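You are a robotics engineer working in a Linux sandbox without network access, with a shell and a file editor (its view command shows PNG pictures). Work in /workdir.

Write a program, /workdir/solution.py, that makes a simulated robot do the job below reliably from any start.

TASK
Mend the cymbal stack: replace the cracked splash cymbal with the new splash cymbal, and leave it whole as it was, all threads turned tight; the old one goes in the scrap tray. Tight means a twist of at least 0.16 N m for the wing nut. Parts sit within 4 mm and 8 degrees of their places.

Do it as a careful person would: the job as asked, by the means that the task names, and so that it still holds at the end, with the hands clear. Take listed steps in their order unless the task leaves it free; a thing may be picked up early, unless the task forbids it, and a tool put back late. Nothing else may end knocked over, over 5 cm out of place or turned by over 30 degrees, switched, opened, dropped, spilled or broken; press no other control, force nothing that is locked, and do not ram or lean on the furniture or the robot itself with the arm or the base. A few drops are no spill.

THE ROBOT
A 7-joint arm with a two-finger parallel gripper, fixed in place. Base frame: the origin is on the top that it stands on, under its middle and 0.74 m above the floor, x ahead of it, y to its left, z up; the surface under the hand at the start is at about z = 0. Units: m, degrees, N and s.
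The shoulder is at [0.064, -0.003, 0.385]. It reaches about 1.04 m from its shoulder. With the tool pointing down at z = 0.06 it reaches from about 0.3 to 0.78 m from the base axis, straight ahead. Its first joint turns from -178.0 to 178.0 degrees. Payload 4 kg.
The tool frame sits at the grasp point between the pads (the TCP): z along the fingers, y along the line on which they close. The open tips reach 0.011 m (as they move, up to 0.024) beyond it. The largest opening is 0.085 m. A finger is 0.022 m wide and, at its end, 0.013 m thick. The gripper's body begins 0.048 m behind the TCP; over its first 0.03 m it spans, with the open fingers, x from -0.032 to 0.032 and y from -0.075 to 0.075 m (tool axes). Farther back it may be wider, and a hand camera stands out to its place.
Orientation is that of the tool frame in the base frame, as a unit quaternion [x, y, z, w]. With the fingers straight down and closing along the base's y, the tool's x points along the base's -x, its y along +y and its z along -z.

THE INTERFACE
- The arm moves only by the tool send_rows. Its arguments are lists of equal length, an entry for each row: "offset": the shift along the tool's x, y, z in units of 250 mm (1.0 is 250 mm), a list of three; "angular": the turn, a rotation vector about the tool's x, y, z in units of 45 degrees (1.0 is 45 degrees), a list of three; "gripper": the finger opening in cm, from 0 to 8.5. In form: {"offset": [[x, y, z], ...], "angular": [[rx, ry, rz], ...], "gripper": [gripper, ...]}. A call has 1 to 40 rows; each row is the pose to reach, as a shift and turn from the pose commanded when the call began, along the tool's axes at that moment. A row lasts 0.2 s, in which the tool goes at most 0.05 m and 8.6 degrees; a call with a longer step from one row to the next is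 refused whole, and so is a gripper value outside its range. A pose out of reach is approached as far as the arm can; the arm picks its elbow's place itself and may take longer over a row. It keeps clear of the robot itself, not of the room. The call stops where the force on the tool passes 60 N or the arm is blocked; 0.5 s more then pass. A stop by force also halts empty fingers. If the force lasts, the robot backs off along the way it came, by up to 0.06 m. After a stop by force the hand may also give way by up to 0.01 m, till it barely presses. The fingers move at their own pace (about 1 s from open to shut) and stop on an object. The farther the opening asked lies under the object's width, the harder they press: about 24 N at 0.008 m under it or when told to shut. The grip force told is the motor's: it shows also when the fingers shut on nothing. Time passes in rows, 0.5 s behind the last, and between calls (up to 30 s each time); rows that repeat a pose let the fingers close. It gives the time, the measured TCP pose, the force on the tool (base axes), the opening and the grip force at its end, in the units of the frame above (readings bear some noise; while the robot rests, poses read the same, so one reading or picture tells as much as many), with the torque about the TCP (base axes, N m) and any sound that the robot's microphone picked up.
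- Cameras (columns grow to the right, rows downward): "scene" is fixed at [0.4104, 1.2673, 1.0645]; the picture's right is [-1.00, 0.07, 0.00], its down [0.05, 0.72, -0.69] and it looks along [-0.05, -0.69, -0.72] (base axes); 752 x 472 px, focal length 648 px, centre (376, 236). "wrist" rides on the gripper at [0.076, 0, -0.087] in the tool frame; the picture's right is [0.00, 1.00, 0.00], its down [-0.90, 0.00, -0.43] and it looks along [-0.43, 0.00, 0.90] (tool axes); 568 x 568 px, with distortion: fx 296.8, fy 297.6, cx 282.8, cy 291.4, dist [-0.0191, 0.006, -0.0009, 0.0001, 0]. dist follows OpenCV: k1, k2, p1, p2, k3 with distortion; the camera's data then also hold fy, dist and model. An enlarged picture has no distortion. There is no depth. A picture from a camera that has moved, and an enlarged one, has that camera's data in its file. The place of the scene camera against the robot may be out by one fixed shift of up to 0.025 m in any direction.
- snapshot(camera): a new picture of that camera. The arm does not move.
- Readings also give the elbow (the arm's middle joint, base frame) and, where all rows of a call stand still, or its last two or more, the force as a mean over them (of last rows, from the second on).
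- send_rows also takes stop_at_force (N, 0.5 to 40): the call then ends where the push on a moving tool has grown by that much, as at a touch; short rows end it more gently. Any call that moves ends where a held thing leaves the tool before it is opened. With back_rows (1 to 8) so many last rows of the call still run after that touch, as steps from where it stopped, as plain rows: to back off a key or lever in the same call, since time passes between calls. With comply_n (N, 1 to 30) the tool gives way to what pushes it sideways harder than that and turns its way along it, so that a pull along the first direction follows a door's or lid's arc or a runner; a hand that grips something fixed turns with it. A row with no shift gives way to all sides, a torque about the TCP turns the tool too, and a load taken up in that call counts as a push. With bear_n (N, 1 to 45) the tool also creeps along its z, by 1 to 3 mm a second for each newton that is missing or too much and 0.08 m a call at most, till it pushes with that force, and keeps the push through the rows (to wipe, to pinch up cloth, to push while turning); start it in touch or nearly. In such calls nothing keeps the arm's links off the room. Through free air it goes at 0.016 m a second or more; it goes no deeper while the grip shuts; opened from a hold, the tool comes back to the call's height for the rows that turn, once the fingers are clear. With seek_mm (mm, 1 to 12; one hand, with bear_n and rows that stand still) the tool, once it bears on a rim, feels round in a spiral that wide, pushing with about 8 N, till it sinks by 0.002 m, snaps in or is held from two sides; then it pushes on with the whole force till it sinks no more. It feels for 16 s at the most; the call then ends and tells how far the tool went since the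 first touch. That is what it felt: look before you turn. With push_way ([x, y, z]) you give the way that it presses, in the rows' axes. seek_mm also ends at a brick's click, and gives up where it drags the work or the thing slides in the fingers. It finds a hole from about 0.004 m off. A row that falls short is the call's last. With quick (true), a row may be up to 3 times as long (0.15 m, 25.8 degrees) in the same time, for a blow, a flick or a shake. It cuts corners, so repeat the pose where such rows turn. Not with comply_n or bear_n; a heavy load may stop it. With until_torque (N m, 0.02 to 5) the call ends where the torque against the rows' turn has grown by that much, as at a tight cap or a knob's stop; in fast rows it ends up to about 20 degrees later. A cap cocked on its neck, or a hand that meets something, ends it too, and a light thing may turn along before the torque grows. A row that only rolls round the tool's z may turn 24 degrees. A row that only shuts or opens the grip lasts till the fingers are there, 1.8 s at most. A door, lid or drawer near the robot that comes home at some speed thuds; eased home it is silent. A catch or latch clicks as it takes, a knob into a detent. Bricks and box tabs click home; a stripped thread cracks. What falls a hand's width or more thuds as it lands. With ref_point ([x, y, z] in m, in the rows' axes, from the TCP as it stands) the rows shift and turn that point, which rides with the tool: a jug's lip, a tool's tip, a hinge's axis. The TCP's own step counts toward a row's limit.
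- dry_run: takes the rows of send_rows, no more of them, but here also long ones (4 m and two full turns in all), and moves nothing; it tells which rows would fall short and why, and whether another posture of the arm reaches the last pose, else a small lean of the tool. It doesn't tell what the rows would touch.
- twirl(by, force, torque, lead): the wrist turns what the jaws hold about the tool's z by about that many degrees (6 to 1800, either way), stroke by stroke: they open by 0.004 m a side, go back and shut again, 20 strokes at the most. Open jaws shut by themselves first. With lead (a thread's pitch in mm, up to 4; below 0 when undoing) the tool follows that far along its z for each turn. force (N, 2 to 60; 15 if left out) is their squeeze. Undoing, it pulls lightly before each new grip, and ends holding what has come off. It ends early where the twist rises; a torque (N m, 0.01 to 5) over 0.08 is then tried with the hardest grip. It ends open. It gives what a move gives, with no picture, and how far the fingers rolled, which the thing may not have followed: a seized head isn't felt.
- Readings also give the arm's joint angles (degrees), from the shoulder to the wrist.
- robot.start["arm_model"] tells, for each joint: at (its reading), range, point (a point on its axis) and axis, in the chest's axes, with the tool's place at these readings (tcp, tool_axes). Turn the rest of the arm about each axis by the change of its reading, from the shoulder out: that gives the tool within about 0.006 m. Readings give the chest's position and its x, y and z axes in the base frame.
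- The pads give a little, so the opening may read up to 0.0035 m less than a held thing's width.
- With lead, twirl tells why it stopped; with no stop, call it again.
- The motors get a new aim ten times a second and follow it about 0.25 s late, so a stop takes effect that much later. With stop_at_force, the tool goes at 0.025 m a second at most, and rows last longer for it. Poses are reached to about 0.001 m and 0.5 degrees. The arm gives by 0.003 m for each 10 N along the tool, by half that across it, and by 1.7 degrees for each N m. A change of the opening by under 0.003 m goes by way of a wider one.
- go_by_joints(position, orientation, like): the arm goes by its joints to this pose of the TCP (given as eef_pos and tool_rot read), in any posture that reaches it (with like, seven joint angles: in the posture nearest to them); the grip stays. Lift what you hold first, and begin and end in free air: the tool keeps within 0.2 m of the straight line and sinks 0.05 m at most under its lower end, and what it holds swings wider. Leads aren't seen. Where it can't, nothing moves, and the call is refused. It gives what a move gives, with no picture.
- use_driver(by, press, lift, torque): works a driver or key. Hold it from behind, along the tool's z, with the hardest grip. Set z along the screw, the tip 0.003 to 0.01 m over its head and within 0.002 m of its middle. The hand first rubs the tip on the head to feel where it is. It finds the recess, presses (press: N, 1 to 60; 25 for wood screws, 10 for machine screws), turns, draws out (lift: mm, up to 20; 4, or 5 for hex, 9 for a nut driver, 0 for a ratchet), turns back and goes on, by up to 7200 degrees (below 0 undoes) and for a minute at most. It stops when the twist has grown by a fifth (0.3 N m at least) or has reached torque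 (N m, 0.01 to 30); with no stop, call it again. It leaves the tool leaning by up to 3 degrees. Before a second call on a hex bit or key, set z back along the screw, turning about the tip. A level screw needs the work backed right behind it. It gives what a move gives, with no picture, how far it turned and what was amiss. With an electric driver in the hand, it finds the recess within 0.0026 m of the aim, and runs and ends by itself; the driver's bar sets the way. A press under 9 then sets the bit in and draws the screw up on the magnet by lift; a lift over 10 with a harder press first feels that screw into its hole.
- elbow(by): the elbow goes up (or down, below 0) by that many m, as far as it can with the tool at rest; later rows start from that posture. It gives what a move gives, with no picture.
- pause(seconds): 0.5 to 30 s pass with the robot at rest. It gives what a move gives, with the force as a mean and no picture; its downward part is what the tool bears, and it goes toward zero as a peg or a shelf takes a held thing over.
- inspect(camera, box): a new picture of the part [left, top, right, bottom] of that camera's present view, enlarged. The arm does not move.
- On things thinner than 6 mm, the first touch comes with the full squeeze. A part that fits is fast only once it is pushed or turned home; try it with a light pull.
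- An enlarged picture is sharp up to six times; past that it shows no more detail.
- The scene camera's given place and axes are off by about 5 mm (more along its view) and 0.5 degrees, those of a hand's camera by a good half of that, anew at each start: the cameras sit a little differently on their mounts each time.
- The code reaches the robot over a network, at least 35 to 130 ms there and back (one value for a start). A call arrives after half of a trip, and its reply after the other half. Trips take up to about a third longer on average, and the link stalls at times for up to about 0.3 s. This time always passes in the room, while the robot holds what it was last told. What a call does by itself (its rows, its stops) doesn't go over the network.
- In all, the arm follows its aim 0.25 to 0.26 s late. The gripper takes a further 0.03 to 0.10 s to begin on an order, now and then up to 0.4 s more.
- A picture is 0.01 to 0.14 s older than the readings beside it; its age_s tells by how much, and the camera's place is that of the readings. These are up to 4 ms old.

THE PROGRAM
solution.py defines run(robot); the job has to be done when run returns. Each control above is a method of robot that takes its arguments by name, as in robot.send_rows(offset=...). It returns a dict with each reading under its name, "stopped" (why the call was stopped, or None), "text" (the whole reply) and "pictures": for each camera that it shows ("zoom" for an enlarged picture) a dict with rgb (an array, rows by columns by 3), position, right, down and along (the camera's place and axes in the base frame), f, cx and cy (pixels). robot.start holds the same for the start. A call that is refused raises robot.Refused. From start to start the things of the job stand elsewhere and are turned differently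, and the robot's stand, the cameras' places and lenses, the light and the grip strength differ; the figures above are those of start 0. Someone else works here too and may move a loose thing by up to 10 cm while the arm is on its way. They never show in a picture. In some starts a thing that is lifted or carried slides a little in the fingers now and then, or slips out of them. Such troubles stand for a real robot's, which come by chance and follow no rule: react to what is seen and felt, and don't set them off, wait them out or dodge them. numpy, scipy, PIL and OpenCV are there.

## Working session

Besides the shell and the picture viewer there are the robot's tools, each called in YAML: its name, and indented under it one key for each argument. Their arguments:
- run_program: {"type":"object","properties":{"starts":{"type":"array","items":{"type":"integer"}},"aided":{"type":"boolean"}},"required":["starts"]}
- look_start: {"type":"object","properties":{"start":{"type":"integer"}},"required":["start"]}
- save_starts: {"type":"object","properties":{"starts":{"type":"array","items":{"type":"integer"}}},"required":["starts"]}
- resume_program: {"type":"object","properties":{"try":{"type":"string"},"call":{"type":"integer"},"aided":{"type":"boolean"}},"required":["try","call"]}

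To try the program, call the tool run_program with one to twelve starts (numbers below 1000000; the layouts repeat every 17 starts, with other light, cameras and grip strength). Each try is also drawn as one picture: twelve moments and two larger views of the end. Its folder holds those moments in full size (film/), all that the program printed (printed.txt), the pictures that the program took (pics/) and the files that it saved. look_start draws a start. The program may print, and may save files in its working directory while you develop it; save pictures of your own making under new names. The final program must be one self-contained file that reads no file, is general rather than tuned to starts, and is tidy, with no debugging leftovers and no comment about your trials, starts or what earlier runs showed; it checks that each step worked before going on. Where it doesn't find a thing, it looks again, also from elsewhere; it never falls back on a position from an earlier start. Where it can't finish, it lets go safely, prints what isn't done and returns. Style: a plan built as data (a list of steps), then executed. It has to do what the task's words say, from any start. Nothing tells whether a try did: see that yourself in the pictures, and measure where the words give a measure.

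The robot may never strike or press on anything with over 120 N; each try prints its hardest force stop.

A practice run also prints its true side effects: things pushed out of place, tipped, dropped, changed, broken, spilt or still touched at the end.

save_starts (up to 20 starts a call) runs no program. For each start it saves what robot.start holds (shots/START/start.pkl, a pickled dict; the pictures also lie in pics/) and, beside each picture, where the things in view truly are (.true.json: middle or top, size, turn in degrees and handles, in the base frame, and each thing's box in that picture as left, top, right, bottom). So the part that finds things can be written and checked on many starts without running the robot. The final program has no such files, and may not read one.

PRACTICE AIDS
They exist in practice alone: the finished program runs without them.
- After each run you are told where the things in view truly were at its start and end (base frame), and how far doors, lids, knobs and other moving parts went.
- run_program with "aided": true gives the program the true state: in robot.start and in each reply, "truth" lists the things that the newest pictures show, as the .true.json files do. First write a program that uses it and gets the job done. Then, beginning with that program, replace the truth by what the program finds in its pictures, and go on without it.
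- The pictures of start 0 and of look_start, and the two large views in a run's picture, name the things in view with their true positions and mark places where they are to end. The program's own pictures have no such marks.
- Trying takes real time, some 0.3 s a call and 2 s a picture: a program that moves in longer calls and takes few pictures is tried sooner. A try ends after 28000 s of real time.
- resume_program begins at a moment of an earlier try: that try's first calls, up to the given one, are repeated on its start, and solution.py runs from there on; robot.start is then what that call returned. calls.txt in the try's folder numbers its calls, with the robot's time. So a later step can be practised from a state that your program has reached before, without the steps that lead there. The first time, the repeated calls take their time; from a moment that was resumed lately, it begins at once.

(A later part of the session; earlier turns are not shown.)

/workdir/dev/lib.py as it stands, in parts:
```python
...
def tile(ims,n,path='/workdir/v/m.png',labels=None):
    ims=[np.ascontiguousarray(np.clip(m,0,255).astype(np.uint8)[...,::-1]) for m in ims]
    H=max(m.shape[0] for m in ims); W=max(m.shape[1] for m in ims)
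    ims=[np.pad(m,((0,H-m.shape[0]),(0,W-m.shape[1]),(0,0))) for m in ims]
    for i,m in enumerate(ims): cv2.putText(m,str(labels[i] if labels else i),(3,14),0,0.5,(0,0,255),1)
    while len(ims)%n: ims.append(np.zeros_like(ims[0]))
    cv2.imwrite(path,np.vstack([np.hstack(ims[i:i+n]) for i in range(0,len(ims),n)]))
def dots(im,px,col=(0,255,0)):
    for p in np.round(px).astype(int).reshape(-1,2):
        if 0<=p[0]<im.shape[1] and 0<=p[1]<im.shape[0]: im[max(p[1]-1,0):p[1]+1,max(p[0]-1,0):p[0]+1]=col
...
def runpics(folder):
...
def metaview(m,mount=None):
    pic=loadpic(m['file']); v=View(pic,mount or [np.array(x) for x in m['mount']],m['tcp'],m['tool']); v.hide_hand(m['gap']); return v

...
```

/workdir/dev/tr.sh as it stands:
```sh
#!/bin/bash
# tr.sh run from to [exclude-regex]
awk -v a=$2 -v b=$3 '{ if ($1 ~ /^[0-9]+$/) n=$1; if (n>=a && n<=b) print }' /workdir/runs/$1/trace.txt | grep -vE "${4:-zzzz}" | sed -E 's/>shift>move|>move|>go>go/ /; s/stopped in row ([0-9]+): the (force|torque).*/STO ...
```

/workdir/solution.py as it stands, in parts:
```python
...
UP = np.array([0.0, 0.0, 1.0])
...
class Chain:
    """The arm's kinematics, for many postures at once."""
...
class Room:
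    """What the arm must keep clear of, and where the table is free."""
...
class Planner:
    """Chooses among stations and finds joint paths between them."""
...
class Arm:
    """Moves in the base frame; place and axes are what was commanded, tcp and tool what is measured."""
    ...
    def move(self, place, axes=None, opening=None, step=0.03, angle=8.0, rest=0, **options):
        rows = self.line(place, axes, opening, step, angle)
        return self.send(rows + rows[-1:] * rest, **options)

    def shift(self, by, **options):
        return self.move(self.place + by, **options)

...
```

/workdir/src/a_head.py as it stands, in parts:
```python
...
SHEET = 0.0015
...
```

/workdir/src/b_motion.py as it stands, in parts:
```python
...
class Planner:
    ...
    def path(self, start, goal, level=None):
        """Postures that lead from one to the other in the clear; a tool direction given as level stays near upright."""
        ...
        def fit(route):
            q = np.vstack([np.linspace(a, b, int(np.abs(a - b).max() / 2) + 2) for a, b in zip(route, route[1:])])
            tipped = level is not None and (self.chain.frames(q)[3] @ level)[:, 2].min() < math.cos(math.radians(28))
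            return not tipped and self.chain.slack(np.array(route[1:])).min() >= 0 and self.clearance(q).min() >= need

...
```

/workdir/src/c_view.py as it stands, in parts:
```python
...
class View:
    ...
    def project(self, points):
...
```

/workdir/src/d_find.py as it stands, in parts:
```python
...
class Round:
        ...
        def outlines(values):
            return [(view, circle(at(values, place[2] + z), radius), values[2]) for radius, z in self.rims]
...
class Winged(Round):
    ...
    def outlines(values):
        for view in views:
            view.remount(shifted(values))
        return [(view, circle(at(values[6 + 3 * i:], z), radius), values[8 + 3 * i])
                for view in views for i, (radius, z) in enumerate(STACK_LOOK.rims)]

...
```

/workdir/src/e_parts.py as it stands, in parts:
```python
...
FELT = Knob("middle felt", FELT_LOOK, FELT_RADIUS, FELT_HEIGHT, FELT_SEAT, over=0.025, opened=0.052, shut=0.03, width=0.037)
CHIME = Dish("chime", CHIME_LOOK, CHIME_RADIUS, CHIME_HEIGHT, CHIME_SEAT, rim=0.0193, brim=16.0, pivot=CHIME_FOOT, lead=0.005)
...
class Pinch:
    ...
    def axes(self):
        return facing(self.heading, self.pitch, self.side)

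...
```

View /workdir/v/m.png

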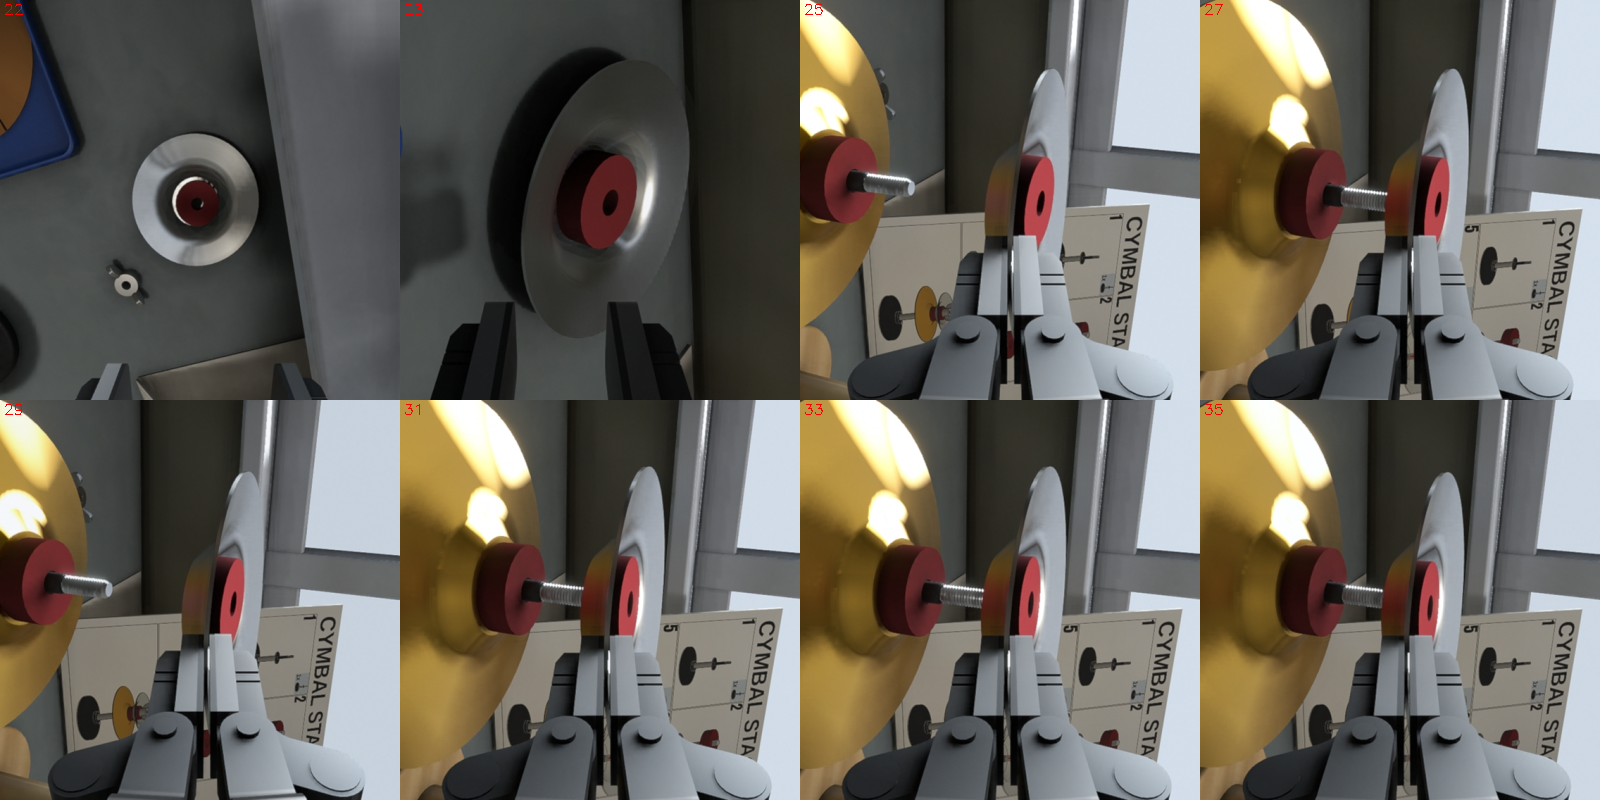

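```bash
cd /workdir; cat > dev/t31.py <<'E'
import sys; sys.path.insert(0,'/workdir/dev')
from lib import *
f='/workdir/runs/'+sys.argv[1]; M=runpics(f); ims=[]; labs=[]
for i,m in enumerate(M):
    if not m['who'].endswith('sight_hold>look') or m['hold'][0]!='chime': continue
    v=metaview(m); bore,axes=np.array(m['hold'][1]),np.array(m['hold'][2]); tool=m['tool']
    inset=SHEET*axes[:,2]+[0,0,0.0006]
    seen,ax,share=FELT.fit(v,m['tcp']+tool@(bore+inset),tool@axes,tool,(0.005,0.001,0.008,1.2,0.3,1.2),(0.0,-0.005,0.005,-0.01,0.01))
    T=[t for t in m['truth'] if 'felt' in t['name']]; t=max(T,key=lambda t:t['centre'][2]); c=m['T'][[k for k in m['T'] if 'chime' in k][0]][0]
    print(i,m['who'][-40:],f'{share:.2f}','err',tool.T@(seen+0.006*ax[:,2]-t['centre'])*1e3,'tilt',np.degrees(np.arccos(ax[2,2])).round(1),t['tilt'],'felt-chime',tool.T@(np.array(t['centre'])-c['centre'])*1e3,'prior',tool.T@(m['tcp']+tool@(bore+inset+0.006*axes[:,2])-t['centre'])*1e3)
    im=v.rgb.copy(); im[v.clear==0]*=0.6
    for e in FELT.outlines(v,seen,ax): dots(im,v.project(seen+e@ax.T))
    u,w=v.project(seen+0.012*ax[:,2]).astype(int); im=np.pad(im,((200,200),(200,200),(0,0)))[w+200-130:w+200+130,u+200-100:u+200+100]; ims.append(cv2.resize(im,None,fx=1.3,fy=1.3)); labs.append(f'{i} {share:.2f}')
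tile(ims[:12],6,labels=labs)
E
python3 dev/t31.py 024_start56
```

```text
25 attempt>stack>thread>sh>sight_hold>look 0.43 err [-1.12 -2.6  -5.04] tilt 0.5 6 felt-chime [0.76 1.23 4.23] prior [ 2.6  -2.95 -5.56]
26 thread>felt_lies_flat>sh>sight_hold>look 0.35 err [-1.73 -3.93 -5.43] tilt 0.3 2 felt-chime [0.79 3.12 3.69] prior [ 1.99 -4.62 -4.38]
27 attempt>stack>thread>sh>sight_hold>look 0.90 err [ 3.7  -0.69 -8.12] tilt 1.5 3 felt-chime [ 0.98 -0.15  3.17] prior [ 2.34 -2.01 -4.11]
29 attempt>stack>thread>sh>sight_hold>look 0.96 err [ 1.08 -0.47 -2.66] tilt 2.3 3 felt-chime [ 0.97 -0.14  3.17] prior [ 3.71 -0.73 -8.04]
30 thread>felt_lies_flat>sh>sight_hold>look 0.22 err [ 4.74 -5.73  0.61] tilt 2.5 17 felt-chime [0.75 4.09 3.42] prior [ 0.75 -4.7  -2.18]
31 attempt>stack>thread>sh>sight_hold>look 0.45 err [ 6.48  1.86 -3.25] tilt 2.4 2 felt-chime [ 1.98 -1.65  1.53] prior [ 0.06  1.44 -0.59]
32 thread>felt_lies_flat>sh>sight_hold>look 0.52 err [5.51 0.8  0.09] tilt 2.1 2 felt-chime [ 0.58 -1.71  1.32] prior [1.08 1.46 0.18]
33 attempt>stack>thread>sh>sight_hold>look 0.51 err [ 4.29  0.2  -0.8 ] tilt 2.2 2 felt-chime [ 1.18 -1.48  2.1 ] prior [ 0.44  0.85 -1.2 ]
34 thread>felt_lies_flat>sh>sight_hold>look 0.48 err [ 9.14  1.89 -5.08] tilt 2.7 2 felt-chime [ 0.58 -1.71  1.32] prior [ 1.24  1.39 -0.82]
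35 attempt>stack>thread>sh>sight_hold>look 0.48 err [10.65  2.14 -8.22] tilt 2.4 2 felt-chime [ 0.58 -1.7   1.33] prior [ 3.95  1.85 -4.72]
37 attempt>stack>thread>sh>sight_hold>look 0.47 err [10.04  2.16 -6.54] tilt 2.2 3 felt-chime [ 0.59 -1.7   1.32] prior [ 4.66  1.99 -3.88]
39 attempt>stack>thread>sh>sight_hold>look 0.46 err [ 0.37  1.41 -5.06] tilt 2.6 3 felt-chime [ 0.6  -1.7   1.32] prior [ 4.2   1.4  -4.21]
41 attempt>stack>thread>sh>sight_hold>look 0.49 err [ 9.64  2.47 -6.78] tilt 1.9 3 felt-chime [ 0.59 -1.7   1.33] prior [ 4.58  2.49 -4.61]
```

View /workdir/v/m.png

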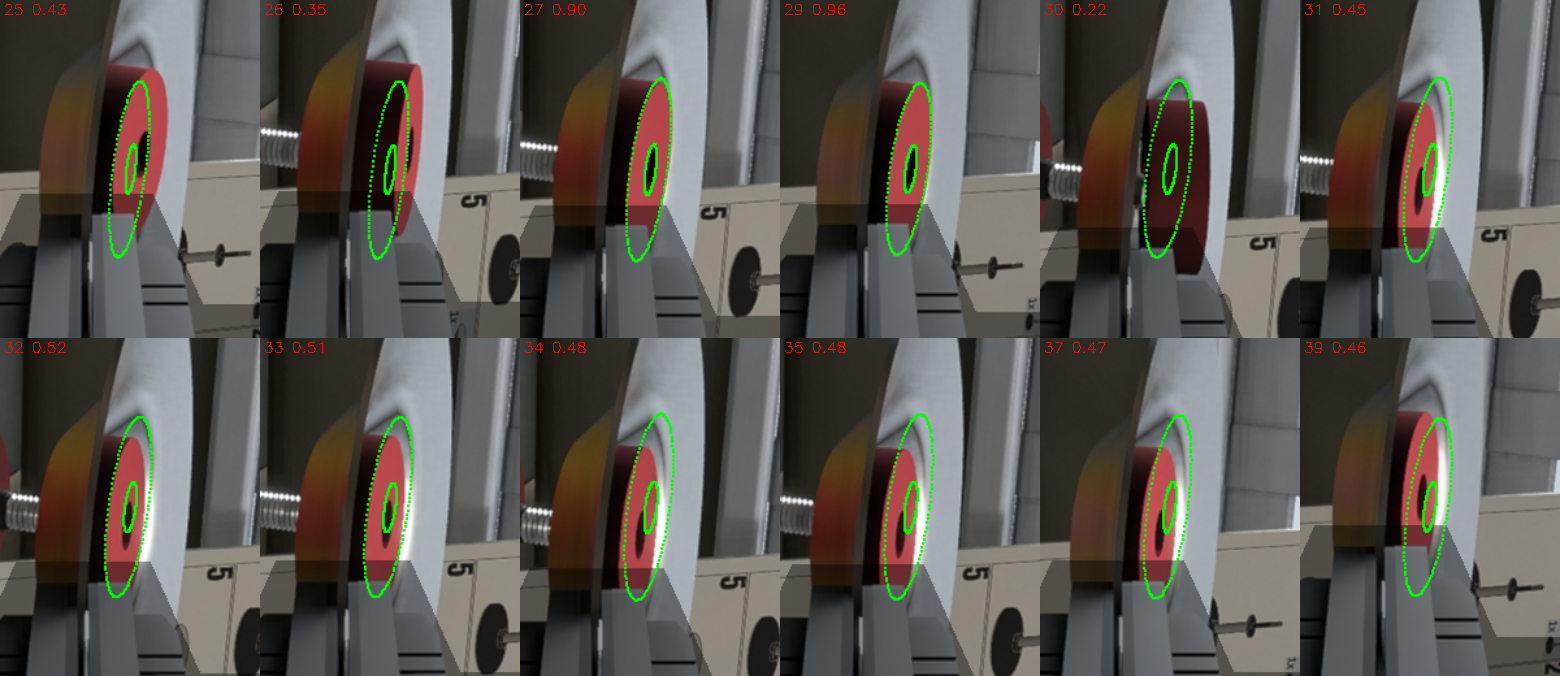

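```bash
cd /workdir; cat > dev/t32.py <<'E'
import sys,copy; sys.path.insert(0,'/workdir/dev')
from lib import *
ims=[];labs=[];E=[]
def red(v):
    v=copy.copy(v); r=np.maximum(v.rgb[...,0]-v.rgb[...,1:].max(2),0); v.rgb=np.dstack([r]*3); return v
for f in sorted(glob.glob('/workdir/runs/02[234]_*')):
  try: M=runpics(f)
  except Exception as e: print(f,e); continue
  nominal=None
  for i,m in enumerate(M):
    if not m['who'].endswith('sight_hold>look') or m['hold'][0]!='chime': continue
    v=metaview(m); tool=m['tool']
    if nominal is None: nominal=np.array(m['hold'][1]),np.array(m['hold'][2])
    bore,axes=nominal
    T=[t for t in m['truth'] if 'felt' in t['name']]; t=max(T,key=lambda t:t['centre'][2]); c=m['T'][[k for k in m['T'] if 'chime' in k][0]][0]
    A=tool@axes; side=m['hold'][3]; F=np.column_stack([tool[:,0],A[:,2],np.cross(tool[:,0],A[:,2])*side])
    cs,cax,csh=CHIME.fit(v,m['tcp']+tool@bore,A,F,(0.005,0.001,0.004,1.2,0.3,1.2),(0.0,-0.005,0.005,-0.01,0.01))
    ce=F.T@(cs+0.010*cax[:,2]-c['centre'])*1e3
    seen,ax,share=FELT.fit(red(v),m['tcp']+tool@bore+SHEET*A[:,2],A,F,(0.005,0.001,0.005,1.2,0.3,1.2),(0.0,-0.005,0.005,-0.01,0.01))
    fe=F.T@(seen+0.006*ax[:,2]-t['centre'])*1e3
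    print(f[-10:],i,'L' if 'lies' in m['who'] else ' ',f'ch {csh:.2f}',ce.round(1),f'fe {share:.2f}',fe.round(1),'f-c',(F.T@(np.array(t['centre'])-c['centre'])*1e3).round(1),'nom',(F.T@(m['tcp']+tool@bore+0.01*A[:,2]-c['centre'])*1e3).round(1))
E
python3 dev/t32.py
```

```text
22_start33 28   ch 0.92 [-0.9  0.9  0.5] fe 1.00 [-0.6  0.5 -0.4] f-c [ 0.1 -2.   1.4] nom [-1.   1.3 -0.3]
22_start33 29 L ch 0.96 [-0.5  0.5 -0.5] fe 1.00 [-0.  -0.  -0.2] f-c [-0.7 -2.   0.7] nom [-0.7  0.8 -0.5]
22_start37 25   ch 0.91 [-0.5  0.8  0. ] fe 1.00 [-0.   0.3  0.2] f-c [-0.3 -2.   1.4] nom [-1.2  1.2 -0.4]
22_start37 26 L ch 0.96 [-0.2  0.3  0.4] fe 1.00 [-0.3 -0.2  1. ] f-c [ 0.5 -2.   0.9] nom [-0.4  0.5 -0.3]
23_start35 25   ch 0.96 [-1.2  0.1  1.2] fe 1.00 [-0.5 -0.3  0.8] f-c [-0.  -2.   1.4] nom [0.1 0.  0. ]
23_start35 26 L ch 0.96 [-1.2  0.7  0.2] fe 1.00 [-0.1  0.2  0.7] f-c [-0.7 -2.   0.7] nom [ 0.   0.6 -0.7]
23_start36 25   ch 0.97 [-0.8  0.6  1.5] fe 1.00 [-0.5  0.3  0.5] f-c [ 0.3 -2.   1.4] nom [-0.1  0.9  0. ]
23_start36 26 L ch 0.99 [-0.2  0.  -1.3] fe 1.00 [-0.9 -0.1  0.1] f-c [ 0.3 -2.   1.4] nom [-0.5  0.5 -0.3]
23_start38 25   ch 0.78 [-0.3  0.  -0.5] fe 1.00 [ 0.  -0.4 -1.5] f-c [-0.2 -2.   2.2] nom [-1.6  0.6 -0.6]
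23_start38 26 L ch 0.96 [-1.3  0.4 -0.6] fe 1.00 [-0.  -0.1 -0. ] f-c [-0.5 -2.   0.9] nom [-2.   0.9 -0.7]
23_start39 25   ch 0.96 [-1.3  0.1  1.4] fe 1.00 [-0.9 -0.2  0.9] f-c [ 0.4 -2.   1.4] nom [0.8 0.2 0.3]
23_start39 26 L ch 0.96 [-1.3 -0.2  0.9] fe 1.00 [-0.9 -0.6  0.9] f-c [ 0.4 -2.   1.4] nom [ 0.8 -0.3  0.3]
23_start40 25   ch 0.84 [-2.   0.6 -0.9] fe 1.00 [ 0.   0.3 -1.1] f-c [-0.1 -2.   1.4] nom [ 0.4  0.8 -1.5]
23_start40 26 L ch 0.99 [-1.1  1.1  0.2] fe 1.00 [-0.2  0.5  0.6] f-c [-0.1 -2.   1.4] nom [0.3 1.1 0. ]
23_start41 25   ch 0.93 [-1.6  1.   0.2] fe 1.00 [-1.1  0.6  0.4] f-c [-0.3 -2.   1.4] nom [-1.9  1.1 -0.5]
23_start41 26 L ch 0.96 [-0.6  0.3 -0.4] fe 1.00 [-0.1 -0.2 -0.1] f-c [-0.3 -2.   1.4] nom [-0.9  0.3 -0.9]
23_start44 25   ch 0.96 [-0.2 -0.2  0.1] fe 1.00 [ 0.  -0.6  0.8] f-c [ 0.8 -2.   0.5] nom [ 0.1 -0.1 -0.6]
23_start44 26 L ch 0.96 [-0.6 -0.2  0.1] fe 1.00 [ 0.1 -0.7 -0.1] f-c [ 0.3 -2.   1.4] nom [-0.4 -0.2 -0.6]
23_start46 25   ch 0.94 [-0.2  1.3  0. ] fe 0.99 [ 0.4  0.8 -0.2] f-c [ 0.4 -2.   1.4] nom [ 0.9  1.2 -0.6]
23_start46 26 L ch 0.97 [-0.9  0.1 -0.4] fe 1.00 [-0.1 -0.3 -1. ] f-c [ 0.4 -2.   1.4] nom [ 0.4  0.1 -1.6]
23_start47 25   ch 0.94 [-0.9  0.8 -0. ] fe 1.00 [0.5 0.4 0.3] f-c [-0.5 -2.   0.8] nom [-0.8  1.2 -1.2]
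23_start47 26 L ch 0.96 [-0.7  0.2  0.7] fe 1.00 [-0.3 -0.4  0.6] f-c [ 0.3 -2.   1.4] nom [-0.7  0.3 -0.8]
23_start48 27   ch 0.93 [ 0.2  0.7 -2.2] fe 0.99 [-0.1  0.1 -1. ] f-c [ 0.5 -2.   0.9] nom [ 1.2  1.2 -1.8]
23_start48 28 L ch 0.96 [-0.5  0.4 -1.4] fe 1.00 [ 0.2 -0.1 -0.7] f-c [-0.3 -2.   1.4] nom [ 0.9  0.7 -1.6]
23_start49 29   ch 0.96 [-1.5  0.7  2.1] fe 1.00 [-0.9  0.3  0.8] f-c [ 0.8 -2.   2.1] nom [-1.1  0.5  1.1]
23_start49 30 L ch 0.96 [-1.7 -0.   2.3] fe 1.00 [-1.  -0.5  2.4] f-c [ 0.7 -2.   0.7] nom [-1.2 -0.2  1.1]
24_start51 25   ch 0.96 [-0.7  0.4 -0. ] fe 1.00 [-0.   0.  -0.3] f-c [-0.5 -2.   0.9] nom [-0.4  0.7 -0.9]
24_start51 26 L ch 0.96 [-0.   0.9 -0.2] fe 1.00 [-0.2  0.4 -0.4] f-c [ 0.3 -2.   1.4] nom [ 0.3  1.1 -0.7]
24_start52 25   ch 0.88 [-1.4  0.7  0.5] fe 1.00 [-0.7  0.2  0.6] f-c [-0.1 -2.   1.4] nom [-1.3  0.8 -0.2]
24_start52 26 L ch 0.96 [-0.9  0.1  0.3] fe 1.00 [ 0.1 -0.4  0.4] f-c [-0.1 -2.   1.4] nom [-0.7  0.2 -0.2]
24_start53 25   ch 0.96 [-0.3  0.5  0.5] fe 1.00 [ 0.  -0.  -0.6] f-c [-0.2 -2.   2.2] nom [ 0.6  0.5 -0.4]
24_start53 26 L ch 0.96 [-0.9  1.  -0.6] fe 1.00 [-0.   0.5 -0. ] f-c [-0.5 -2.   0.9] nom [ 0.2  1.  -1.2]
24_start54 25   ch 0.96 [-0.7 -0.3  1.9] fe 1.00 [ 0.4 -0.6  0.3] f-c [-1.  -2.   1.7] nom [-0.8  0.   0.2]
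24_start54 26 L ch 0.99 [-0.   0.4 -1.3] fe 1.00 [-0.4  0.2  0.8] f-c [-0.5 -2.   0.9] nom [-1.   0.8 -0.3]
24_start55 25   ch 0.92 [-1.1  0.2  1.2] fe 0.99 [ 0.4 -0.2  0.4] f-c [-0.3 -2.   1.4] nom [-0.8  0.6 -0.2]
24_start55 26 L ch 0.96 [-1.   0.3  0.4] fe 1.00 [-0.2 -0.3  0.6] f-c [-0.3 -2.   1.4] nom [-1.1  0.4 -0.7]
24_start56 25   ch 0.68 [ 4.6  1.4 -2.3] fe 0.42 [-1.  -1.1 -5.7] f-c [0.8 0.  4.4] nom [ 3.4  1.4 -2.3]
24_start56 26 L ch 0.91 [-0.9  1.1 -1.5] fe 0.30 [ 1.6 -2.6 -3.7] f-c [0.8 2.  4.4] nom [ 2.8  1.4 -1.7]
24_start56 27   ch 0.92 [-0.4  0.5 -2.1] fe 1.00 [ 0.3  0.1 -0.8] f-c [ 1. -1.  3.] nom [ 3.3  0.9 -2.1]
24_start56 29   ch 0.75 [-0.2  0.4 -2. ] fe 0.89 [ 0.5  0.  -1.3] f-c [ 1. -1.  3.] nom [ 3.3  0.8 -2. ]
24_start56 30 L ch 0.90 [-0.9  0.3 -1.3] fe 0.12 [ 2.1 -5.  -5.9] f-c [0.7 3.  4.4] nom [ 2.8  0.6 -1.3]
24_start56 31   ch 0.97 [-0.   0.5 -1.8] fe 0.99 [ 0.3  0.1 -1.7] f-c [ 2. -2.  1.] nom [ 3.3  1.1 -1.4]
24_start56 32 L ch 0.93 [-0.7  0.6 -0.6] fe 0.99 [ 1.1  0.1 -0.5] f-c [ 0.6 -2.   0.8] nom [ 2.9  0.9 -0.9]
24_start56 33   ch 0.93 [-0.7  0.4 -1.5] fe 0.99 [ 0.5 -0.1 -2.2] f-c [ 1.2 -2.   1.6] nom [ 2.9  0.7 -1.6]
24_start56 34 L ch 0.93 [-0.5  0.7 -1.9] fe 0.99 [ 0.7  0.3 -1.7] f-c [ 0.6 -2.   0.8] nom [ 3.1  1.1 -1.9]
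24_start56 35   ch 0.93 [ 0.1  1.9 -6.2] fe 0.91 [ 2.5  1.6 -5.8] f-c [ 0.6 -2.   0.8] nom [ 5.8  2.6 -5.5]
24_start56 37   ch 0.64 [ 5.   2.  -5.5] fe 0.91 [ 3.1  1.6 -6.1] f-c [ 0.6 -2.   0.8] nom [ 6.5  2.5 -4.7]
24_start56 39   ch 0.64 [ 4.8  1.4 -6.1] fe 0.91 [ 2.8  1.  -6.6] f-c [ 0.6 -2.   0.8] nom [ 6.1  2.  -5.1]
24_start56 41   ch 0.62 [ 9.6  2.9 -5.1] fe 0.90 [ 3.3  2.2 -7. ] f-c [ 0.6 -2.   0.8] nom [ 6.4  3.2 -5.2]
24_start58 25   ch 0.79 [-0.3 -0.  -0.5] fe 1.00 [-0.9 -0.6 -0.1] f-c [ 0.8 -2.   0.7] nom [ 1.  -0.1 -1.2]
24_start58 26 L ch 0.94 [-0.8  0.5  0.7] fe 1.00 [-0.8  0.1  0.9] f-c [ 0.8 -2.   0.7] nom [ 1.3  0.6 -0.6]
24_start59 25   ch 0.84 [-0.5  0.  -0.1] fe 1.00 [ 0.1 -0.4 -0.9] f-c [-0.1 -2.   2. ] nom [-0.5  0.3 -0.2]
24_start59 26 L ch 0.96 [-0.4  0.6 -0.6] fe 0.99 [ 0.6  0.1 -0.6] f-c [-0. -2.  1.] nom [-0.   0.9 -0.9]
24_start60 25   ch 0.90 [-0.9  0.8 -1.4] fe 1.00 [ 0.9  0.3 -0.9] f-c [-1.  -2.   1.7] nom [-0.8  1.3 -1.7]
24_start60 26 L ch 0.96 [-0.6  0.2 -1.5] fe 0.99 [-0.1 -0.4 -0.6] f-c [ 0.3 -2.   1.4] nom [-0.5  0.6 -1.7]
24_start62 25   ch 0.89 [-0.4  0.6 -0.3] fe 1.00 [ 0.1  0.1 -0.2] f-c [-0.2 -2.   1.4] nom [ 0.1  1.1 -0.5]
24_start62 26 L ch 0.96 [-0.3 -0.1 -0.5] fe 1.00 [ 0.4 -0.6 -0.5] f-c [-0.2 -2.   1.4] nom [ 0.4  0.4 -0.6]
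```

```bash
cd /workdir; for r in 58 60; do n=$(grep -n "sight wing nut" runs/024_start$r/trace.txt | head -1 | cut -d: -f1); a=$(sed -n "$((n-1))p" runs/024_start$r/trace.txt | cut -d' ' -f1); dev/tr.sh 024_start$r $((a-3)) $((a+125)) 'settle|thread>lift' | sed 's/attempt>//' | cut -c1-130; grep -E "set_nut_on.*PIC" runs/024_start$r/trace.txt | sed 's/.*PIC/PIC/' ; done
```

```text
273 513 set_nut_on [252.0,-473.2,260.2] h-114 F[0.2,-0.4,-0.7] T0.0 g22.0/44 q[-68,35,0,86,0,60,44] dq0 
274 514 set_nut_on [353.7,-324.3,217.1] h-105 F[0.1,-1.0,0.0] T0.0 g22.0/44 q[-48,30,-1,104,0,45,32] dq1 
 go cost 0.9 of 24 cpu 0.4
275 514 set_nut_on>look [353.7,-324.3,217.1] h-105 F[0.1,-1.0,0.0] T0.0 g22.0/44 PIC29
 spot r54 [353.8,-323.9,121.0] 0.61 0.0
276 514 set_nut_on>thread>sh>sight_hold>look [353.7,-324.3,217.1] h-105 F[0.1,-1.0,0.0] T0.0 g22.0/44 PIC30
 sight wing nut [-0.1,0.1,-0.7]
278 518 set_nut_on>thread>sink [353.0,-325.3,182.2] h-105 F[-0.8,0.0,0.6] T0.01 g22.0/44 
284 524 set_nut_on>thread>sink [353.3,-325.6,176.6] h-105 F[0.5,0.2,0.8] T0.02 g22.0/44 STOP8
291 530 set_nut_on>thread>sink [352.7,-326.1,176.8] h-105 F[-0.1,0.3,-0.6] T-0.02 g22.0/44 STOP7
294 534 set_nut_on>thread>sink [354.1,-326.6,177.1] h-105 F[0.4,0.1,0.3] T-0.04 g22.0/44 STOP7
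300 540 set_nut_on>thread>sink [355.3,-324.3,176.7] h-105 F[-0.4,0.3,0.1] T0.01 g22.0/44 STOP7
304 544 set_nut_on>thread>sink [354.6,-323.5,176.8] h-105 F[0.4,0.0,1.2] T0.02 g22.0/44 STOP7
311 551 set_nut_on>thread>sink [352.4,-322.9,176.6] h-105 F[-0.6,0.7,1.0] T-0.01 g22.0/44 STOP7
315 556 set_nut_on>thread>sink [352.8,-324.5,175.5] h-105 F[1.1,0.0,-1.3] T0.04 g22.0/44 STOP9
320 561 set_nut_on>thread>sink [350.1,-325.1,176.9] h-105 F[-0.4,0.3,0.5] T0.0 g22.0/44 STOP8
324 565 set_nut_on>thread>sink [353.2,-327.4,177.0] h-105 F[-0.2,-0.3,0.3] T-0.04 g22.0/44 STOP6
329 570 set_nut_on>thread>sink [356.0,-325.9,177.0] h-105 F[-0.2,-0.3,0.6] T0.05 g22.0/44 STOP8
336 577 set_nut_on>thread>sink [355.6,-323.7,176.8] h-105 F[-0.3,0.7,0.2] T0.03 g22.0/44 STOP8
343 584 set_nut_on>thread>sink [352.3,-321.4,176.9] h-105 F[0.6,-0.1,0.7] T-0.04 g22.0/43 STOP7
349 590 set_nut_on>thread>sink [351.5,-323.9,176.8] h-105 F[-0.7,-1.0,1.1] T0.0 g22.0/44 STOP7
356 596 set_nut_on>thread>sink [352.4,-328.5,176.9] h-105 F[-0.2,-0.5,0.3] T0.01 g22.0/43 STOP7
363 603 set_nut_on>thread>sink [355.5,-327.4,176.9] h-105 F[0.1,0.1,0.1] T0.0 g22.0/44 STOP8
368 608 set_nut_on>thread>sink [357.2,-324.2,176.8] h-105 F[-0.9,0.4,0.6] T0.0 g22.0/44 STOP8
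372 613 set_nut_on>thread>sink [356.2,-321.8,176.6] h-105 F[-0.2,0.2,0.0] T0.01 g22.0/44 STOP8
376 617 set_nut_on>thread>sink [351.6,-322.2,176.9] h-105 F[0.3,0.4,0.1] T0.0 g22.0/44 STOP7
381 622 set_nut_on>thread>sink [350.7,-325.3,176.8] h-105 F[0.4,-0.2,0.4] T-0.05 g22.0/44 STOP6
 TROUBLE ('the wing nut does not go over the rod',)
384 625 set_nut_on [353.9,-325.1,216.8] h-105 F[-1.0,0.5,-0.3] T0.0 g22.0/43 q[-48,31,0,104,0,46,33] dq0 
 go cost 0.9 of 24 cpu 0.3
385 625 set_nut_on>look [353.9,-325.1,216.8] h-105 F[-1.0,0.5,-0.3] T0.0 g22.0/43 PIC31
 spot r54 [353.8,-323.9,121.0] 0.60 0.0
386 625 set_nut_on>thread>sh>sight_hold>look [353.9,-325.1,216.8] h-105 F[-1.0,0.5,-0.3] T0.0 g22.0/43 PIC32
 sight wing nut [0.2,0.0,-0.2]
388 629 set_nut_on>thread>sink [352.4,-324.3,183.6] h-105 F[-0.5,-0.1,-0.2] T-0.05 g22.0/44 
391 632 set_nut_on>thread>sink [354.4,-325.6,176.8] h-105 F[0.3,0.7,0.1] T-0.01 g22.0/44 STOP6
398 639 set_nut_on>thread>sink [352.7,-326.5,176.9] h-105 F[-0.3,-0.4,0.8] T0.01 g22.0/44 STOP7
PIC29 new[355, -325, 101]/0 chime[354, -324, 131]/0 felt[354, -325, 129]/0 nut[354, -325, 201]/0 cracked[448, -596, 13]/0 
PIC30 new[355, -325, 101]/0 chime[354, -324, 131]/0 felt[354, -325, 129]/0 nut[354, -325, 201]/0 cracked[448, -596, 13]/0 
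PIC31 new[355, -325, 101]/0 chime[354, -324, 131]/0 felt[354, -325, 129]/0 nut[354, -325, 201]/0 cracked[448, -596, 13]/0 
PIC32 new[355, -325, 101]/0 chime[354, -324, 131]/0 felt[354, -325, 129]/0 nut[354, -325, 201]/0 cracked[448, -596, 13]/0 
285 534 set_nut_on [361.0,388.6,260.5] h60 F[-0.3,0.5,-0.8] T0.02 g22.0/25 q[52,32,0,90,0,57,98] dq1 
286 535 set_nut_on [361.0,388.4,216.7] h60 F[0.2,-0.3,-0.6] T-0.03 g22.0/25 q[51,36,-2,93,2,51,96] dq2 
 go cost 0.9 of 24 cpu 0.4
287 535 set_nut_on>look [361.0,388.4,216.7] h60 F[0.2,-0.3,-0.6] T-0.03 g22.0/25 PIC29
 spot r54 [360.3,388.8,121.0] 0.62 0.0
288 535 set_nut_on>thread>sh>sight_hold>look [361.0,388.4,216.7] h60 F[0.2,-0.3,-0.6] T-0.03 g22.0/25 PIC30
 sight wing nut [0.3,-0.0,-0.8]
290 538 set_nut_on>thread>sink [361.6,388.4,182.5] h60 F[0.1,-0.5,-0.8] T0.01 g22.0/25 
292 542 set_nut_on>thread>sink [361.9,389.4,176.6] h60 F[-0.6,-0.5,-0.2] T0.03 g22.0/25 STOP8
299 548 set_nut_on>thread>sink [360.1,386.2,176.9] h60 F[-0.9,0.6,0.8] T-0.02 g22.0/25 STOP9
306 555 set_nut_on>thread>sink [363.0,385.9,176.9] h60 F[-0.8,-0.1,1.0] T0.01 g22.0/25 STOP7
313 562 set_nut_on>thread>sink [362.3,387.9,176.8] h60 F[0.3,0.5,1.0] T-0.02 g22.0/25 STOP7
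320 569 set_nut_on>thread>sink [363.0,389.4,176.8] h60 F[-0.8,-1.0,0.1] T-0.03 g22.0/25 STOP7
327 575 set_nut_on>thread>sink [361.4,390.3,176.7] h60 F[-0.8,-0.4,0.0] T-0.04 g22.0/25 STOP7
332 580 set_nut_on>thread>sink [360.4,388.4,175.9] h60 F[1.4,1.1,-0.9] T0.01 g22.0/25 STOP8
338 587 set_nut_on>thread>sink [360.5,387.5,174.4] h60 F[0.3,2.4,-0.5] T0.01 g22.0/24 STOP9
345 593 set_nut_on>thread>sink [362.2,385.9,176.9] h60 F[0.1,0.0,0.9] T-0.03 g22.0/25 STOP6
350 599 set_nut_on>thread>sink [364.3,388.1,177.2] h60 F[0.5,-0.8,0.0] T-0.04 g22.0/25 STOP8
353 602 set_nut_on>thread>sink [364.7,388.5,177.1] h60 F[0.6,0.7,0.8] T-0.02 g22.0/25 STOP7
357 607 set_nut_on>thread>sink [361.7,390.7,176.7] h60 F[-0.6,0.9,0.7] T-0.01 g22.0/24 STOP8
362 612 set_nut_on>thread>sink [359.4,389.7,177.0] h60 F[-0.7,-0.3,0.4] T-0.06 g22.0/25 STOP6
367 616 set_nut_on>thread>sink [360.4,385.3,176.9] h60 F[-1.1,-0.4,0.9] T0.0 g22.0/25 STOP6
372 622 set_nut_on>thread>sink [364.4,385.0,177.0] h60 F[0.2,-0.8,0.1] T0.0 g22.0/25 STOP7
377 627 set_nut_on>thread>sink [364.1,388.7,177.0] h60 F[-1.0,0.0,-0.1] T0.01 g22.0/25 STOP7
384 634 set_nut_on>thread>sink [363.6,391.5,176.8] h60 F[0.6,-0.3,0.0] T-0.01 g22.0/25 STOP8
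391 640 set_nut_on>thread>sink [360.8,391.0,176.8] h60 F[0.2,-0.1,1.6] T-0.03 g22.0/25 STOP8
395 645 set_nut_on>thread>sink [358.7,389.2,177.0] h60 F[0.4,-0.8,-0.5] T0.0 g22.0/25 STOP7
 TROUBLE ('the wing nut does not go over the rod',)
398 648 set_nut_on [361.6,388.7,216.6] h60 F[0.7,-0.3,-0.6] T-0.02 g22.0/25 q[50,36,-4,93,3,51,96] dq3 
 go cost 0.9 of 24 cpu 0.3
399 648 set_nut_on>look [361.6,388.7,216.6] h60 F[0.7,-0.3,-0.6] T-0.02 g22.0/25 PIC31
 spot r54 [360.3,388.8,121.0] 0.63 0.0
400 648 set_nut_on>thread>sh>sight_hold>look [361.6,388.7,216.6] h60 F[0.7,-0.3,-0.6] T-0.02 g22.0/25 PIC32
 sight wing nut [0.2,-0.0,-0.2]
402 652 set_nut_on>thread>sink [361.9,388.5,181.7] h60 F[-0.5,0.0,0.1] T-0.01 g22.0/24 
405 655 set_nut_on>thread>sink [361.5,388.6,173.6] h60 F[-0.6,0.3,-1.4] T-0.01 g22.0/25 
406 657 set_nut_on>sink [361.1,388.5,170.1] h60 F[-0.3,0.0,0.1] T0.0 g22.0/25 STOP6
407 662 start_thread>wind>roll [360.6,389.0,169.6] h-120 F[-2.3,1.7,1.8] T0.01 g22.0/25 
408 664 start_thread>nut_is_fast [360.6,389.0,169.6] h-120 F[-2.4,2.4,2.2] T0.02 g22.0/25 
409 665 start_thread>nut_is_fast [360.6,388.9,169.6] h-120 F[-2.1,2.6,0.1] T0.03 g22.0/25 
410 666 start_thread>nut_is_fast [360.6,388.9,169.6] h-120 F[-1.6,2.8,-2.1] T0.03 g22.0/25 
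411 667 start_thread>nut_is_fast [360.6,388.9,169.6] h-120 F[-4.1,2.4,4.9] T-0.02 g22.0/25 
412 669 start_thread>grip_anew [360.7,388.8,169.6] h-120 F[-0.2,0.1,0.1] T-0.02 g62.0/0 
413 670 start_thread>grip_anew [361.0,387.9,167.3] h-120 F[-0.6,0.8,-0.4] T0.0 g62.0/0 
PIC29 new[360, 389, 101]/0 chime[360, 389, 131]/0 felt[361, 389, 129]/0 nut[361, 389, 201]/0 cracked[653, 470, 13]/0 
PIC30 new[360, 389, 101]/0 chime[360, 389, 131]/0 felt[361, 389, 129]/0 nut[361, 389, 201]/0 cracked[653, 470, 13]/0 
PIC31 new[360, 389, 101]/0 chime[360, 389, 131]/0 felt[361, 389, 129]/0 nut[361, 389, 201]/0 cracked[653, 470, 13]/0 
PIC32 new[360, 389, 101]/0 chime[360, 389, 131]/0 felt[361, 389, 129]/0 nut[361, 389, 201]/0 cracked[653, 470, 13]/0 
```

```bash
cd /workdir; grep -l seek runs/*/calls.txt runs/*/*.py dev/*.py 2>/dev/null | head; ls runs/024_start60; head -c 600 runs/024_start60/calls.txt; python3 dev/sum.py '02[23]_*' | sed -E 's/sp\[.*nu\[/nu[/' | cut -c1-200; sed -n '/^400 /,/^402 /p' runs/024_start60/trace.txt | cut -c1-150; dev/tr.sh 024_start58 398 425 'settle|thread>lift' | cut -c1-130
```

```text
calls.txt
film
film.png
gos.pkl
meta.json
pics
printed.txt
solution.py
trace.txt
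1 0.1 s snapshot
2 4.7 s send_rows
3 7.3 s go_by_joints
4 7.3 s snapshot
5 17.8 s go_by_joints
6 17.8 s snapshot
7 24.4 s go_by_joints
8 26.1 s send_rows
9 26.1 s inspect
10 29.4 s send_rows
11 29.4 s inspect
12 32.6 s send_rows
13 32.7 s inspect
14 34.1 s send_rows
15 34.1 s inspect
16 54.3 s go_by_joints
17 54.4 s snapshot
18 54.6 s inspect
19 56.8 s send_rows
20 62.1 s go_by_joints
21 62.9 s send_rows
22 65.3 s send_rows
23 66.0 s send_rows
24 66.8 s send_rows
25 69.0 s send_rows
26 71.7 s send_rows
27 74.1 s send_rows
28 76.3 s send_rows
29 77.1 s send_rows
30 79.9 s send_rows
31 81.7 s se022_start32 !no clear way for the arm !no clear way for the arm !no clear way for the arm !no clear way for the arm !no clear way for the arm !no clear way for the arm !no clear way for the arm !no cl
022_start33 !the stand is no longer where it was nu[-0.1,0.3,-0.4] p3s0 | tw 0.23 z160.6 lat 4@383tighten 
022_start37 nu[0.3,-0.1,-0.4] | tw 0.23 z161.1 lat 6@292tighten 
023_start34 !stopped in row 2: the arm was blocked !stopped in row 3: the arm was blocked !stopped in row 4: the arm was blocked !stopped in row 4: the arm was blocked !stopped in row 4: the arm was b
023_start35 nu[0.0,0.1,-0.3] | tw 0.24 z161.7 lat 4@40unscrew 
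023_start36 nu[0.4,0.1,-0.5] | tw 0.28 z161.1 lat 4@299tighten 
023_start38 nu[-0.4,0.3,-0.3] p1s0 | tw 0.22 z160.3 lat 7@292tighten 
023_start39 nu[0.5,0.1,0.3] | tw 0.24 z161.2 lat 5@31unscrew 
023_start40 nu[-0.0,0.1,-0.8] | tw 0.26 z161.9 lat 6@70unscrew 
023_start41 nu[0.2,0.0,-0.5] | tw 0.44 z161.6 lat 4@293tighten 
023_start44 nu[-0.4,0.1,0.1] | tw 0.28 z162.0 lat 5@272start_thread 
023_start46 nu[0.1,-0.2,-0.1] | tw 0.35 z161.5 lat 6@27unscrew 
023_start47 nu[0.0,-0.1,-0.3] | tw 0.29 z160.5 lat 5@26unscrew 
023_start48 !the new splash may no longer be where nu[0.2,-0.0,-0.6] | tw 0.34 z162.4 lat 5@329tighten 
023_start49 !the new splash may no longer be where nu[-0.2,0.0,-0.1] | tw 0.29 z162.8 lat 7@320tighten {'stopped in row #: the held thing left the too': 1}
400 648 attempt>set_nut_on>thread>sh>sight_hold>look [361.6, 388.7, 216.6] h60 F[0.7, -0.3, -0.6] T-0.02 g22.0/25 PIC32 new[360, 389, 101]/0 chime[360
   sight wing nut [0.2, -0.0, -0.2]
401 650 attempt>set_nut_on>thread>settle>shift>move [361.3, 388.4, 216.8] h60 F[-0.6, 0.4, -0.5] T0.02 g22.0/25 
402 652 attempt>set_nut_on>thread>sink>shift>move [361.9, 388.5, 181.7] h60 F[-0.5, 0.0, 0.1] T-0.01 g22.0/24 
398 639 attempt>set_nut_on>thread>sink [352.7,-326.5,176.9] h-105 F[-0.3,-0.4,0.8] T0.01 g22.0/44 STOP7
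405 645 attempt>set_nut_on>thread>sink [354.7,-326.1,176.9] h-105 F[0.2,0.1,-0.4] T-0.03 g22.0/43 STOP6
408 649 attempt>set_nut_on>thread>sink [354.4,-325.7,176.7] h-105 F[-0.4,0.2,0.2] T0.02 g22.0/43 STOP8
413 654 attempt>set_nut_on>thread>sink [354.1,-322.8,176.7] h-105 F[-1.0,0.4,0.2] T0.0 g22.0/43 STOP7
420 661 attempt>set_nut_on>thread>sink [352.8,-324.1,172.1] h-105 F[0.5,-0.2,0.1] T0.01 g22.0/43 
421 662 attempt>set_nut_on>sink [353.2,-324.6,170.5] h-105 F[0.2,-1.7,0.4] T0.0 g22.0/44 STOP4
422 668 attempt>start_thread>wind>roll [354.1,-324.9,169.7] h75 F[2.0,-2.6,4.1] T0.02 g22.0/44 
423 669 attempt>start_thread>nut_is_fast [354.1,-324.9,169.8] h75 F[1.7,-2.2,4.5] T0.04 g22.0/44 
424 670 attempt>start_thread>nut_is_fast [354.1,-324.9,169.8] h75 F[2.5,-3.5,-0.1] T0.02 g22.0/44 
425 671 attempt>start_thread>nut_is_fast [354.0,-324.8,169.8] h75 F[4.4,-3.1,2.7] T0.03 g22.0/44 
```

```bash
cd /workdir; dev/tr.sh 024_start60 288 340 | sed 's/attempt>set_nut_on>//' | cut -c1-100
```

```text
288 535 thread>sh>sight_hold>look [361.0,388.4,216.7] h60 F[0.2,-0.3,-0.6] T-0.03 g22.0/25 PIC30
 sight wing nut [0.3,-0.0,-0.8]
289 536 thread>settle [361.0,388.4,217.0] h60 F[0.3,-0.2,-0.1] T-0.02 g22.0/25 
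290 538 thread>sink [361.6,388.4,182.5] h60 F[0.1,-0.5,-0.8] T0.01 g22.0/25 
291 539 thread>settle [361.8,388.5,181.1] h60 F[-0.6,-0.4,-0.4] T0.0 g22.0/25 
292 542 thread>sink [361.9,389.4,176.6] h60 F[-0.6,-0.5,-0.2] T0.03 g22.0/25 STOP8
293 542 thread>lift [360.8,389.8,179.8] h60 F[-1.0,-0.2,-0.4] T0.02 g22.0/25 
294 543 thread>settle [362.0,388.5,180.6] h60 F[0.4,0.6,-1.2] T-0.03 g22.0/25 
295 544 thread>settle [362.0,387.5,180.5] h60 F[-0.2,-0.9,0.2] T0.02 g22.0/24 
296 545 thread>settle [360.5,386.7,180.4] h60 F[-0.4,-0.7,-1.3] T0.0 g22.0/25 
297 545 thread>settle [361.8,386.7,180.2] h60 F[-0.4,-0.3,-0.9] T0.0 g22.0/24 
298 546 thread>settle [360.5,387.8,181.1] h60 F[-0.5,0.0,-0.2] T-0.02 g22.0/25 
299 548 thread>sink [360.1,386.2,176.9] h60 F[-0.9,0.6,0.8] T-0.02 g22.0/25 STOP9
300 549 thread>lift [359.9,387.0,181.4] h60 F[0.6,-0.2,-1.1] T-0.01 g22.0/25 
301 550 thread>settle [361.0,386.7,179.8] h60 F[0.3,-0.4,0.7] T0.02 g22.0/25 
302 551 thread>settle [362.4,386.6,181.0] h60 F[-0.2,-0.5,-0.1] T-0.02 g22.0/25 
303 552 thread>settle [363.4,386.8,181.0] h60 F[0.5,-0.5,-0.1] T-0.02 g22.0/25 
304 552 thread>settle [362.2,387.8,179.4] h60 F[-0.1,0.4,-0.1] T-0.03 g22.0/25 
305 553 thread>settle [362.5,386.5,180.5] h60 F[0.3,-0.2,-0.5] T-0.02 g22.0/25 
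306 555 thread>sink [363.0,385.9,176.9] h60 F[-0.8,-0.1,1.0] T0.01 g22.0/25 STOP7
307 556 thread>lift [361.6,385.6,181.0] h60 F[0.4,0.9,-0.3] T-0.01 g22.0/25 
308 557 thread>settle [363.6,389.8,180.7] h60 F[0.1,0.8,0.4] T0.01 g22.0/24 
309 558 thread>settle [364.3,388.6,180.0] h60 F[-0.5,0.7,-0.6] T-0.05 g22.0/25 
310 558 thread>settle [364.5,389.1,181.5] h60 F[0.0,-1.1,-1.3] T0.0 g22.0/25 
311 559 thread>settle [363.5,389.0,181.4] h60 F[0.1,-0.1,-0.5] T0.02 g22.0/25 
312 560 thread>settle [363.3,387.7,180.8] h60 F[-0.6,-0.2,0.0] T-0.01 g22.0/25 
313 562 thread>sink [362.3,387.9,176.8] h60 F[0.3,0.5,1.0] T-0.02 g22.0/25 STOP7
314 563 thread>lift [362.0,386.8,180.2] h60 F[0.3,0.0,-0.4] T0.05 g22.0/25 
315 564 thread>settle [362.7,391.2,181.4] h60 F[-0.2,0.2,-1.0] T0.02 g22.0/25 
316 564 thread>settle [362.5,390.9,179.6] h60 F[0.4,-0.2,-0.2] T-0.01 g22.0/24 
317 565 thread>settle [362.4,391.0,180.8] h60 F[0.6,-0.2,-0.2] T-0.03 g22.0/25 
318 566 thread>settle [362.2,388.5,180.2] h60 F[-0.9,-0.3,0.2] T0.01 g22.0/26 
319 567 thread>settle [362.5,390.1,180.5] h60 F[-0.2,-0.1,-0.1] T0.05 g22.0/24 
320 569 thread>sink [363.0,389.4,176.8] h60 F[-0.8,-1.0,0.1] T-0.03 g22.0/25 STOP7
321 570 thread>lift [363.7,389.1,181.1] h60 F[-0.4,-0.4,0.1] T0.03 g22.0/24 
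322 570 thread>settle [361.1,390.5,180.5] h60 F[0.5,0.9,0.4] T0.01 g22.0/25 
323 571 thread>settle [361.7,389.3,180.3] h60 F[0.4,-0.2,-0.9] T-0.01 g22.0/25 
324 572 thread>settle [361.7,390.5,181.5] h60 F[-0.9,0.3,-0.8] T0.0 g22.0/24 
325 573 thread>settle [360.4,390.3,179.9] h60 F[-0.3,-0.6,0.0] T0.03 g22.0/24 
326 573 thread>settle [360.6,389.4,181.1] h60 F[-0.4,0.4,-0.5] T-0.02 g22.0/25 
327 575 thread>sink [361.4,390.3,176.7] h60 F[-0.8,-0.4,0.0] T-0.04 g22.0/25 STOP7
328 576 thread>lift [361.6,390.2,181.3] h60 F[0.2,0.7,-0.4] T0.0 g22.0/24 
329 577 thread>settle [360.6,389.5,180.7] h60 F[0.4,0.2,0.7] T0.02 g22.0/25 
330 578 thread>settle [359.0,388.8,180.5] h60 F[0.5,-0.5,-0.6] T0.0 g22.0/25 
331 578 thread>settle [360.5,388.3,180.2] h60 F[0.0,-0.5,-0.7] T0.0 g22.0/25 
332 580 thread>sink [360.4,388.4,175.9] h60 F[1.4,1.1,-0.9] T0.01 g22.0/25 STOP8
333 581 thread>lift [360.0,387.9,180.4] h60 F[0.5,-0.6,-0.9] T0.03 g22.0/25 
334 582 thread>settle [358.9,388.2,180.5] h60 F[0.2,0.8,-0.6] T0.01 g22.0/25 
335 583 thread>settle [360.2,386.8,181.3] h60 F[1.1,0.5,-0.5] T-0.01 g22.0/25 
336 584 thread>settle [359.8,387.0,179.7] h60 F[0.2,0.2,-0.2] T0.02 g22.0/25 
337 584 thread>settle [358.9,387.1,181.0] h60 F[0.3,0.0,-0.8] T-0.02 g22.0/24 
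338 587 thread>sink [360.5,387.5,174.4] h60 F[0.3,2.4,-0.5] T0.01 g22.0/24 STOP9
339 588 thread>lift [360.4,387.2,180.5] h60 F[-0.4,0.1,-0.1] T-0.01 g22.0/24 
340 588 thread>settle [361.1,386.3,181.5] h60 F[-0.1,-0.4,-0.6] T0.01 g22.0/25 
```

```bash
cd /workdir; cat dev/build.sh; cat src/[a-y]_*.py > solution.py; cat >> solution.py <<'E'

def run(robot):
    arm = Arm(robot, Planner(Chain(robot.start), Room()))
    rng = np.random.default_rng(0)
    arm.shift(0.02 * UP)
    P = arm.place.copy()
    def show(t): print(t, np.round((arm.tcp - arm.place) * 1e3, 1).tolist(), end=' ')
    for k in range(6):
        arm.move(P + np.r_[rng.normal(size=2) * 0.0015, 0]); show('side')
        arm.move(P); show('back')
        arm.move(P, rest=2); show('still')
        arm.shift(-0.006 * UP, step=0.001, stop_at_force=3); show('down')
        arm.shift(-0.002 * UP, step=0.001, stop_at_force=3); show('down')
        arm.move(P); show('up'); print()
    for k in range(6):
        arm.move(P - 0.006 * UP, step=0.001); show('down')
        arm.move(P - 0.008 * UP, step=0.001, rest=3); show('down')
        arm.move(P); show('up'); print()
E
```

```text
#!/bin/bash
cd /workdir
if [ "$1" = final ]; then cat src/[a-y]_*.py > solution.py; else cat src/[a-y]_*.py dev/probe.py > solution.py; fi
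python3 -m pyflakes solution.py 2>/dev/null; python3 -c "import ast;ast.parse(open('solution.py').read())"; wc -l solution.py
```

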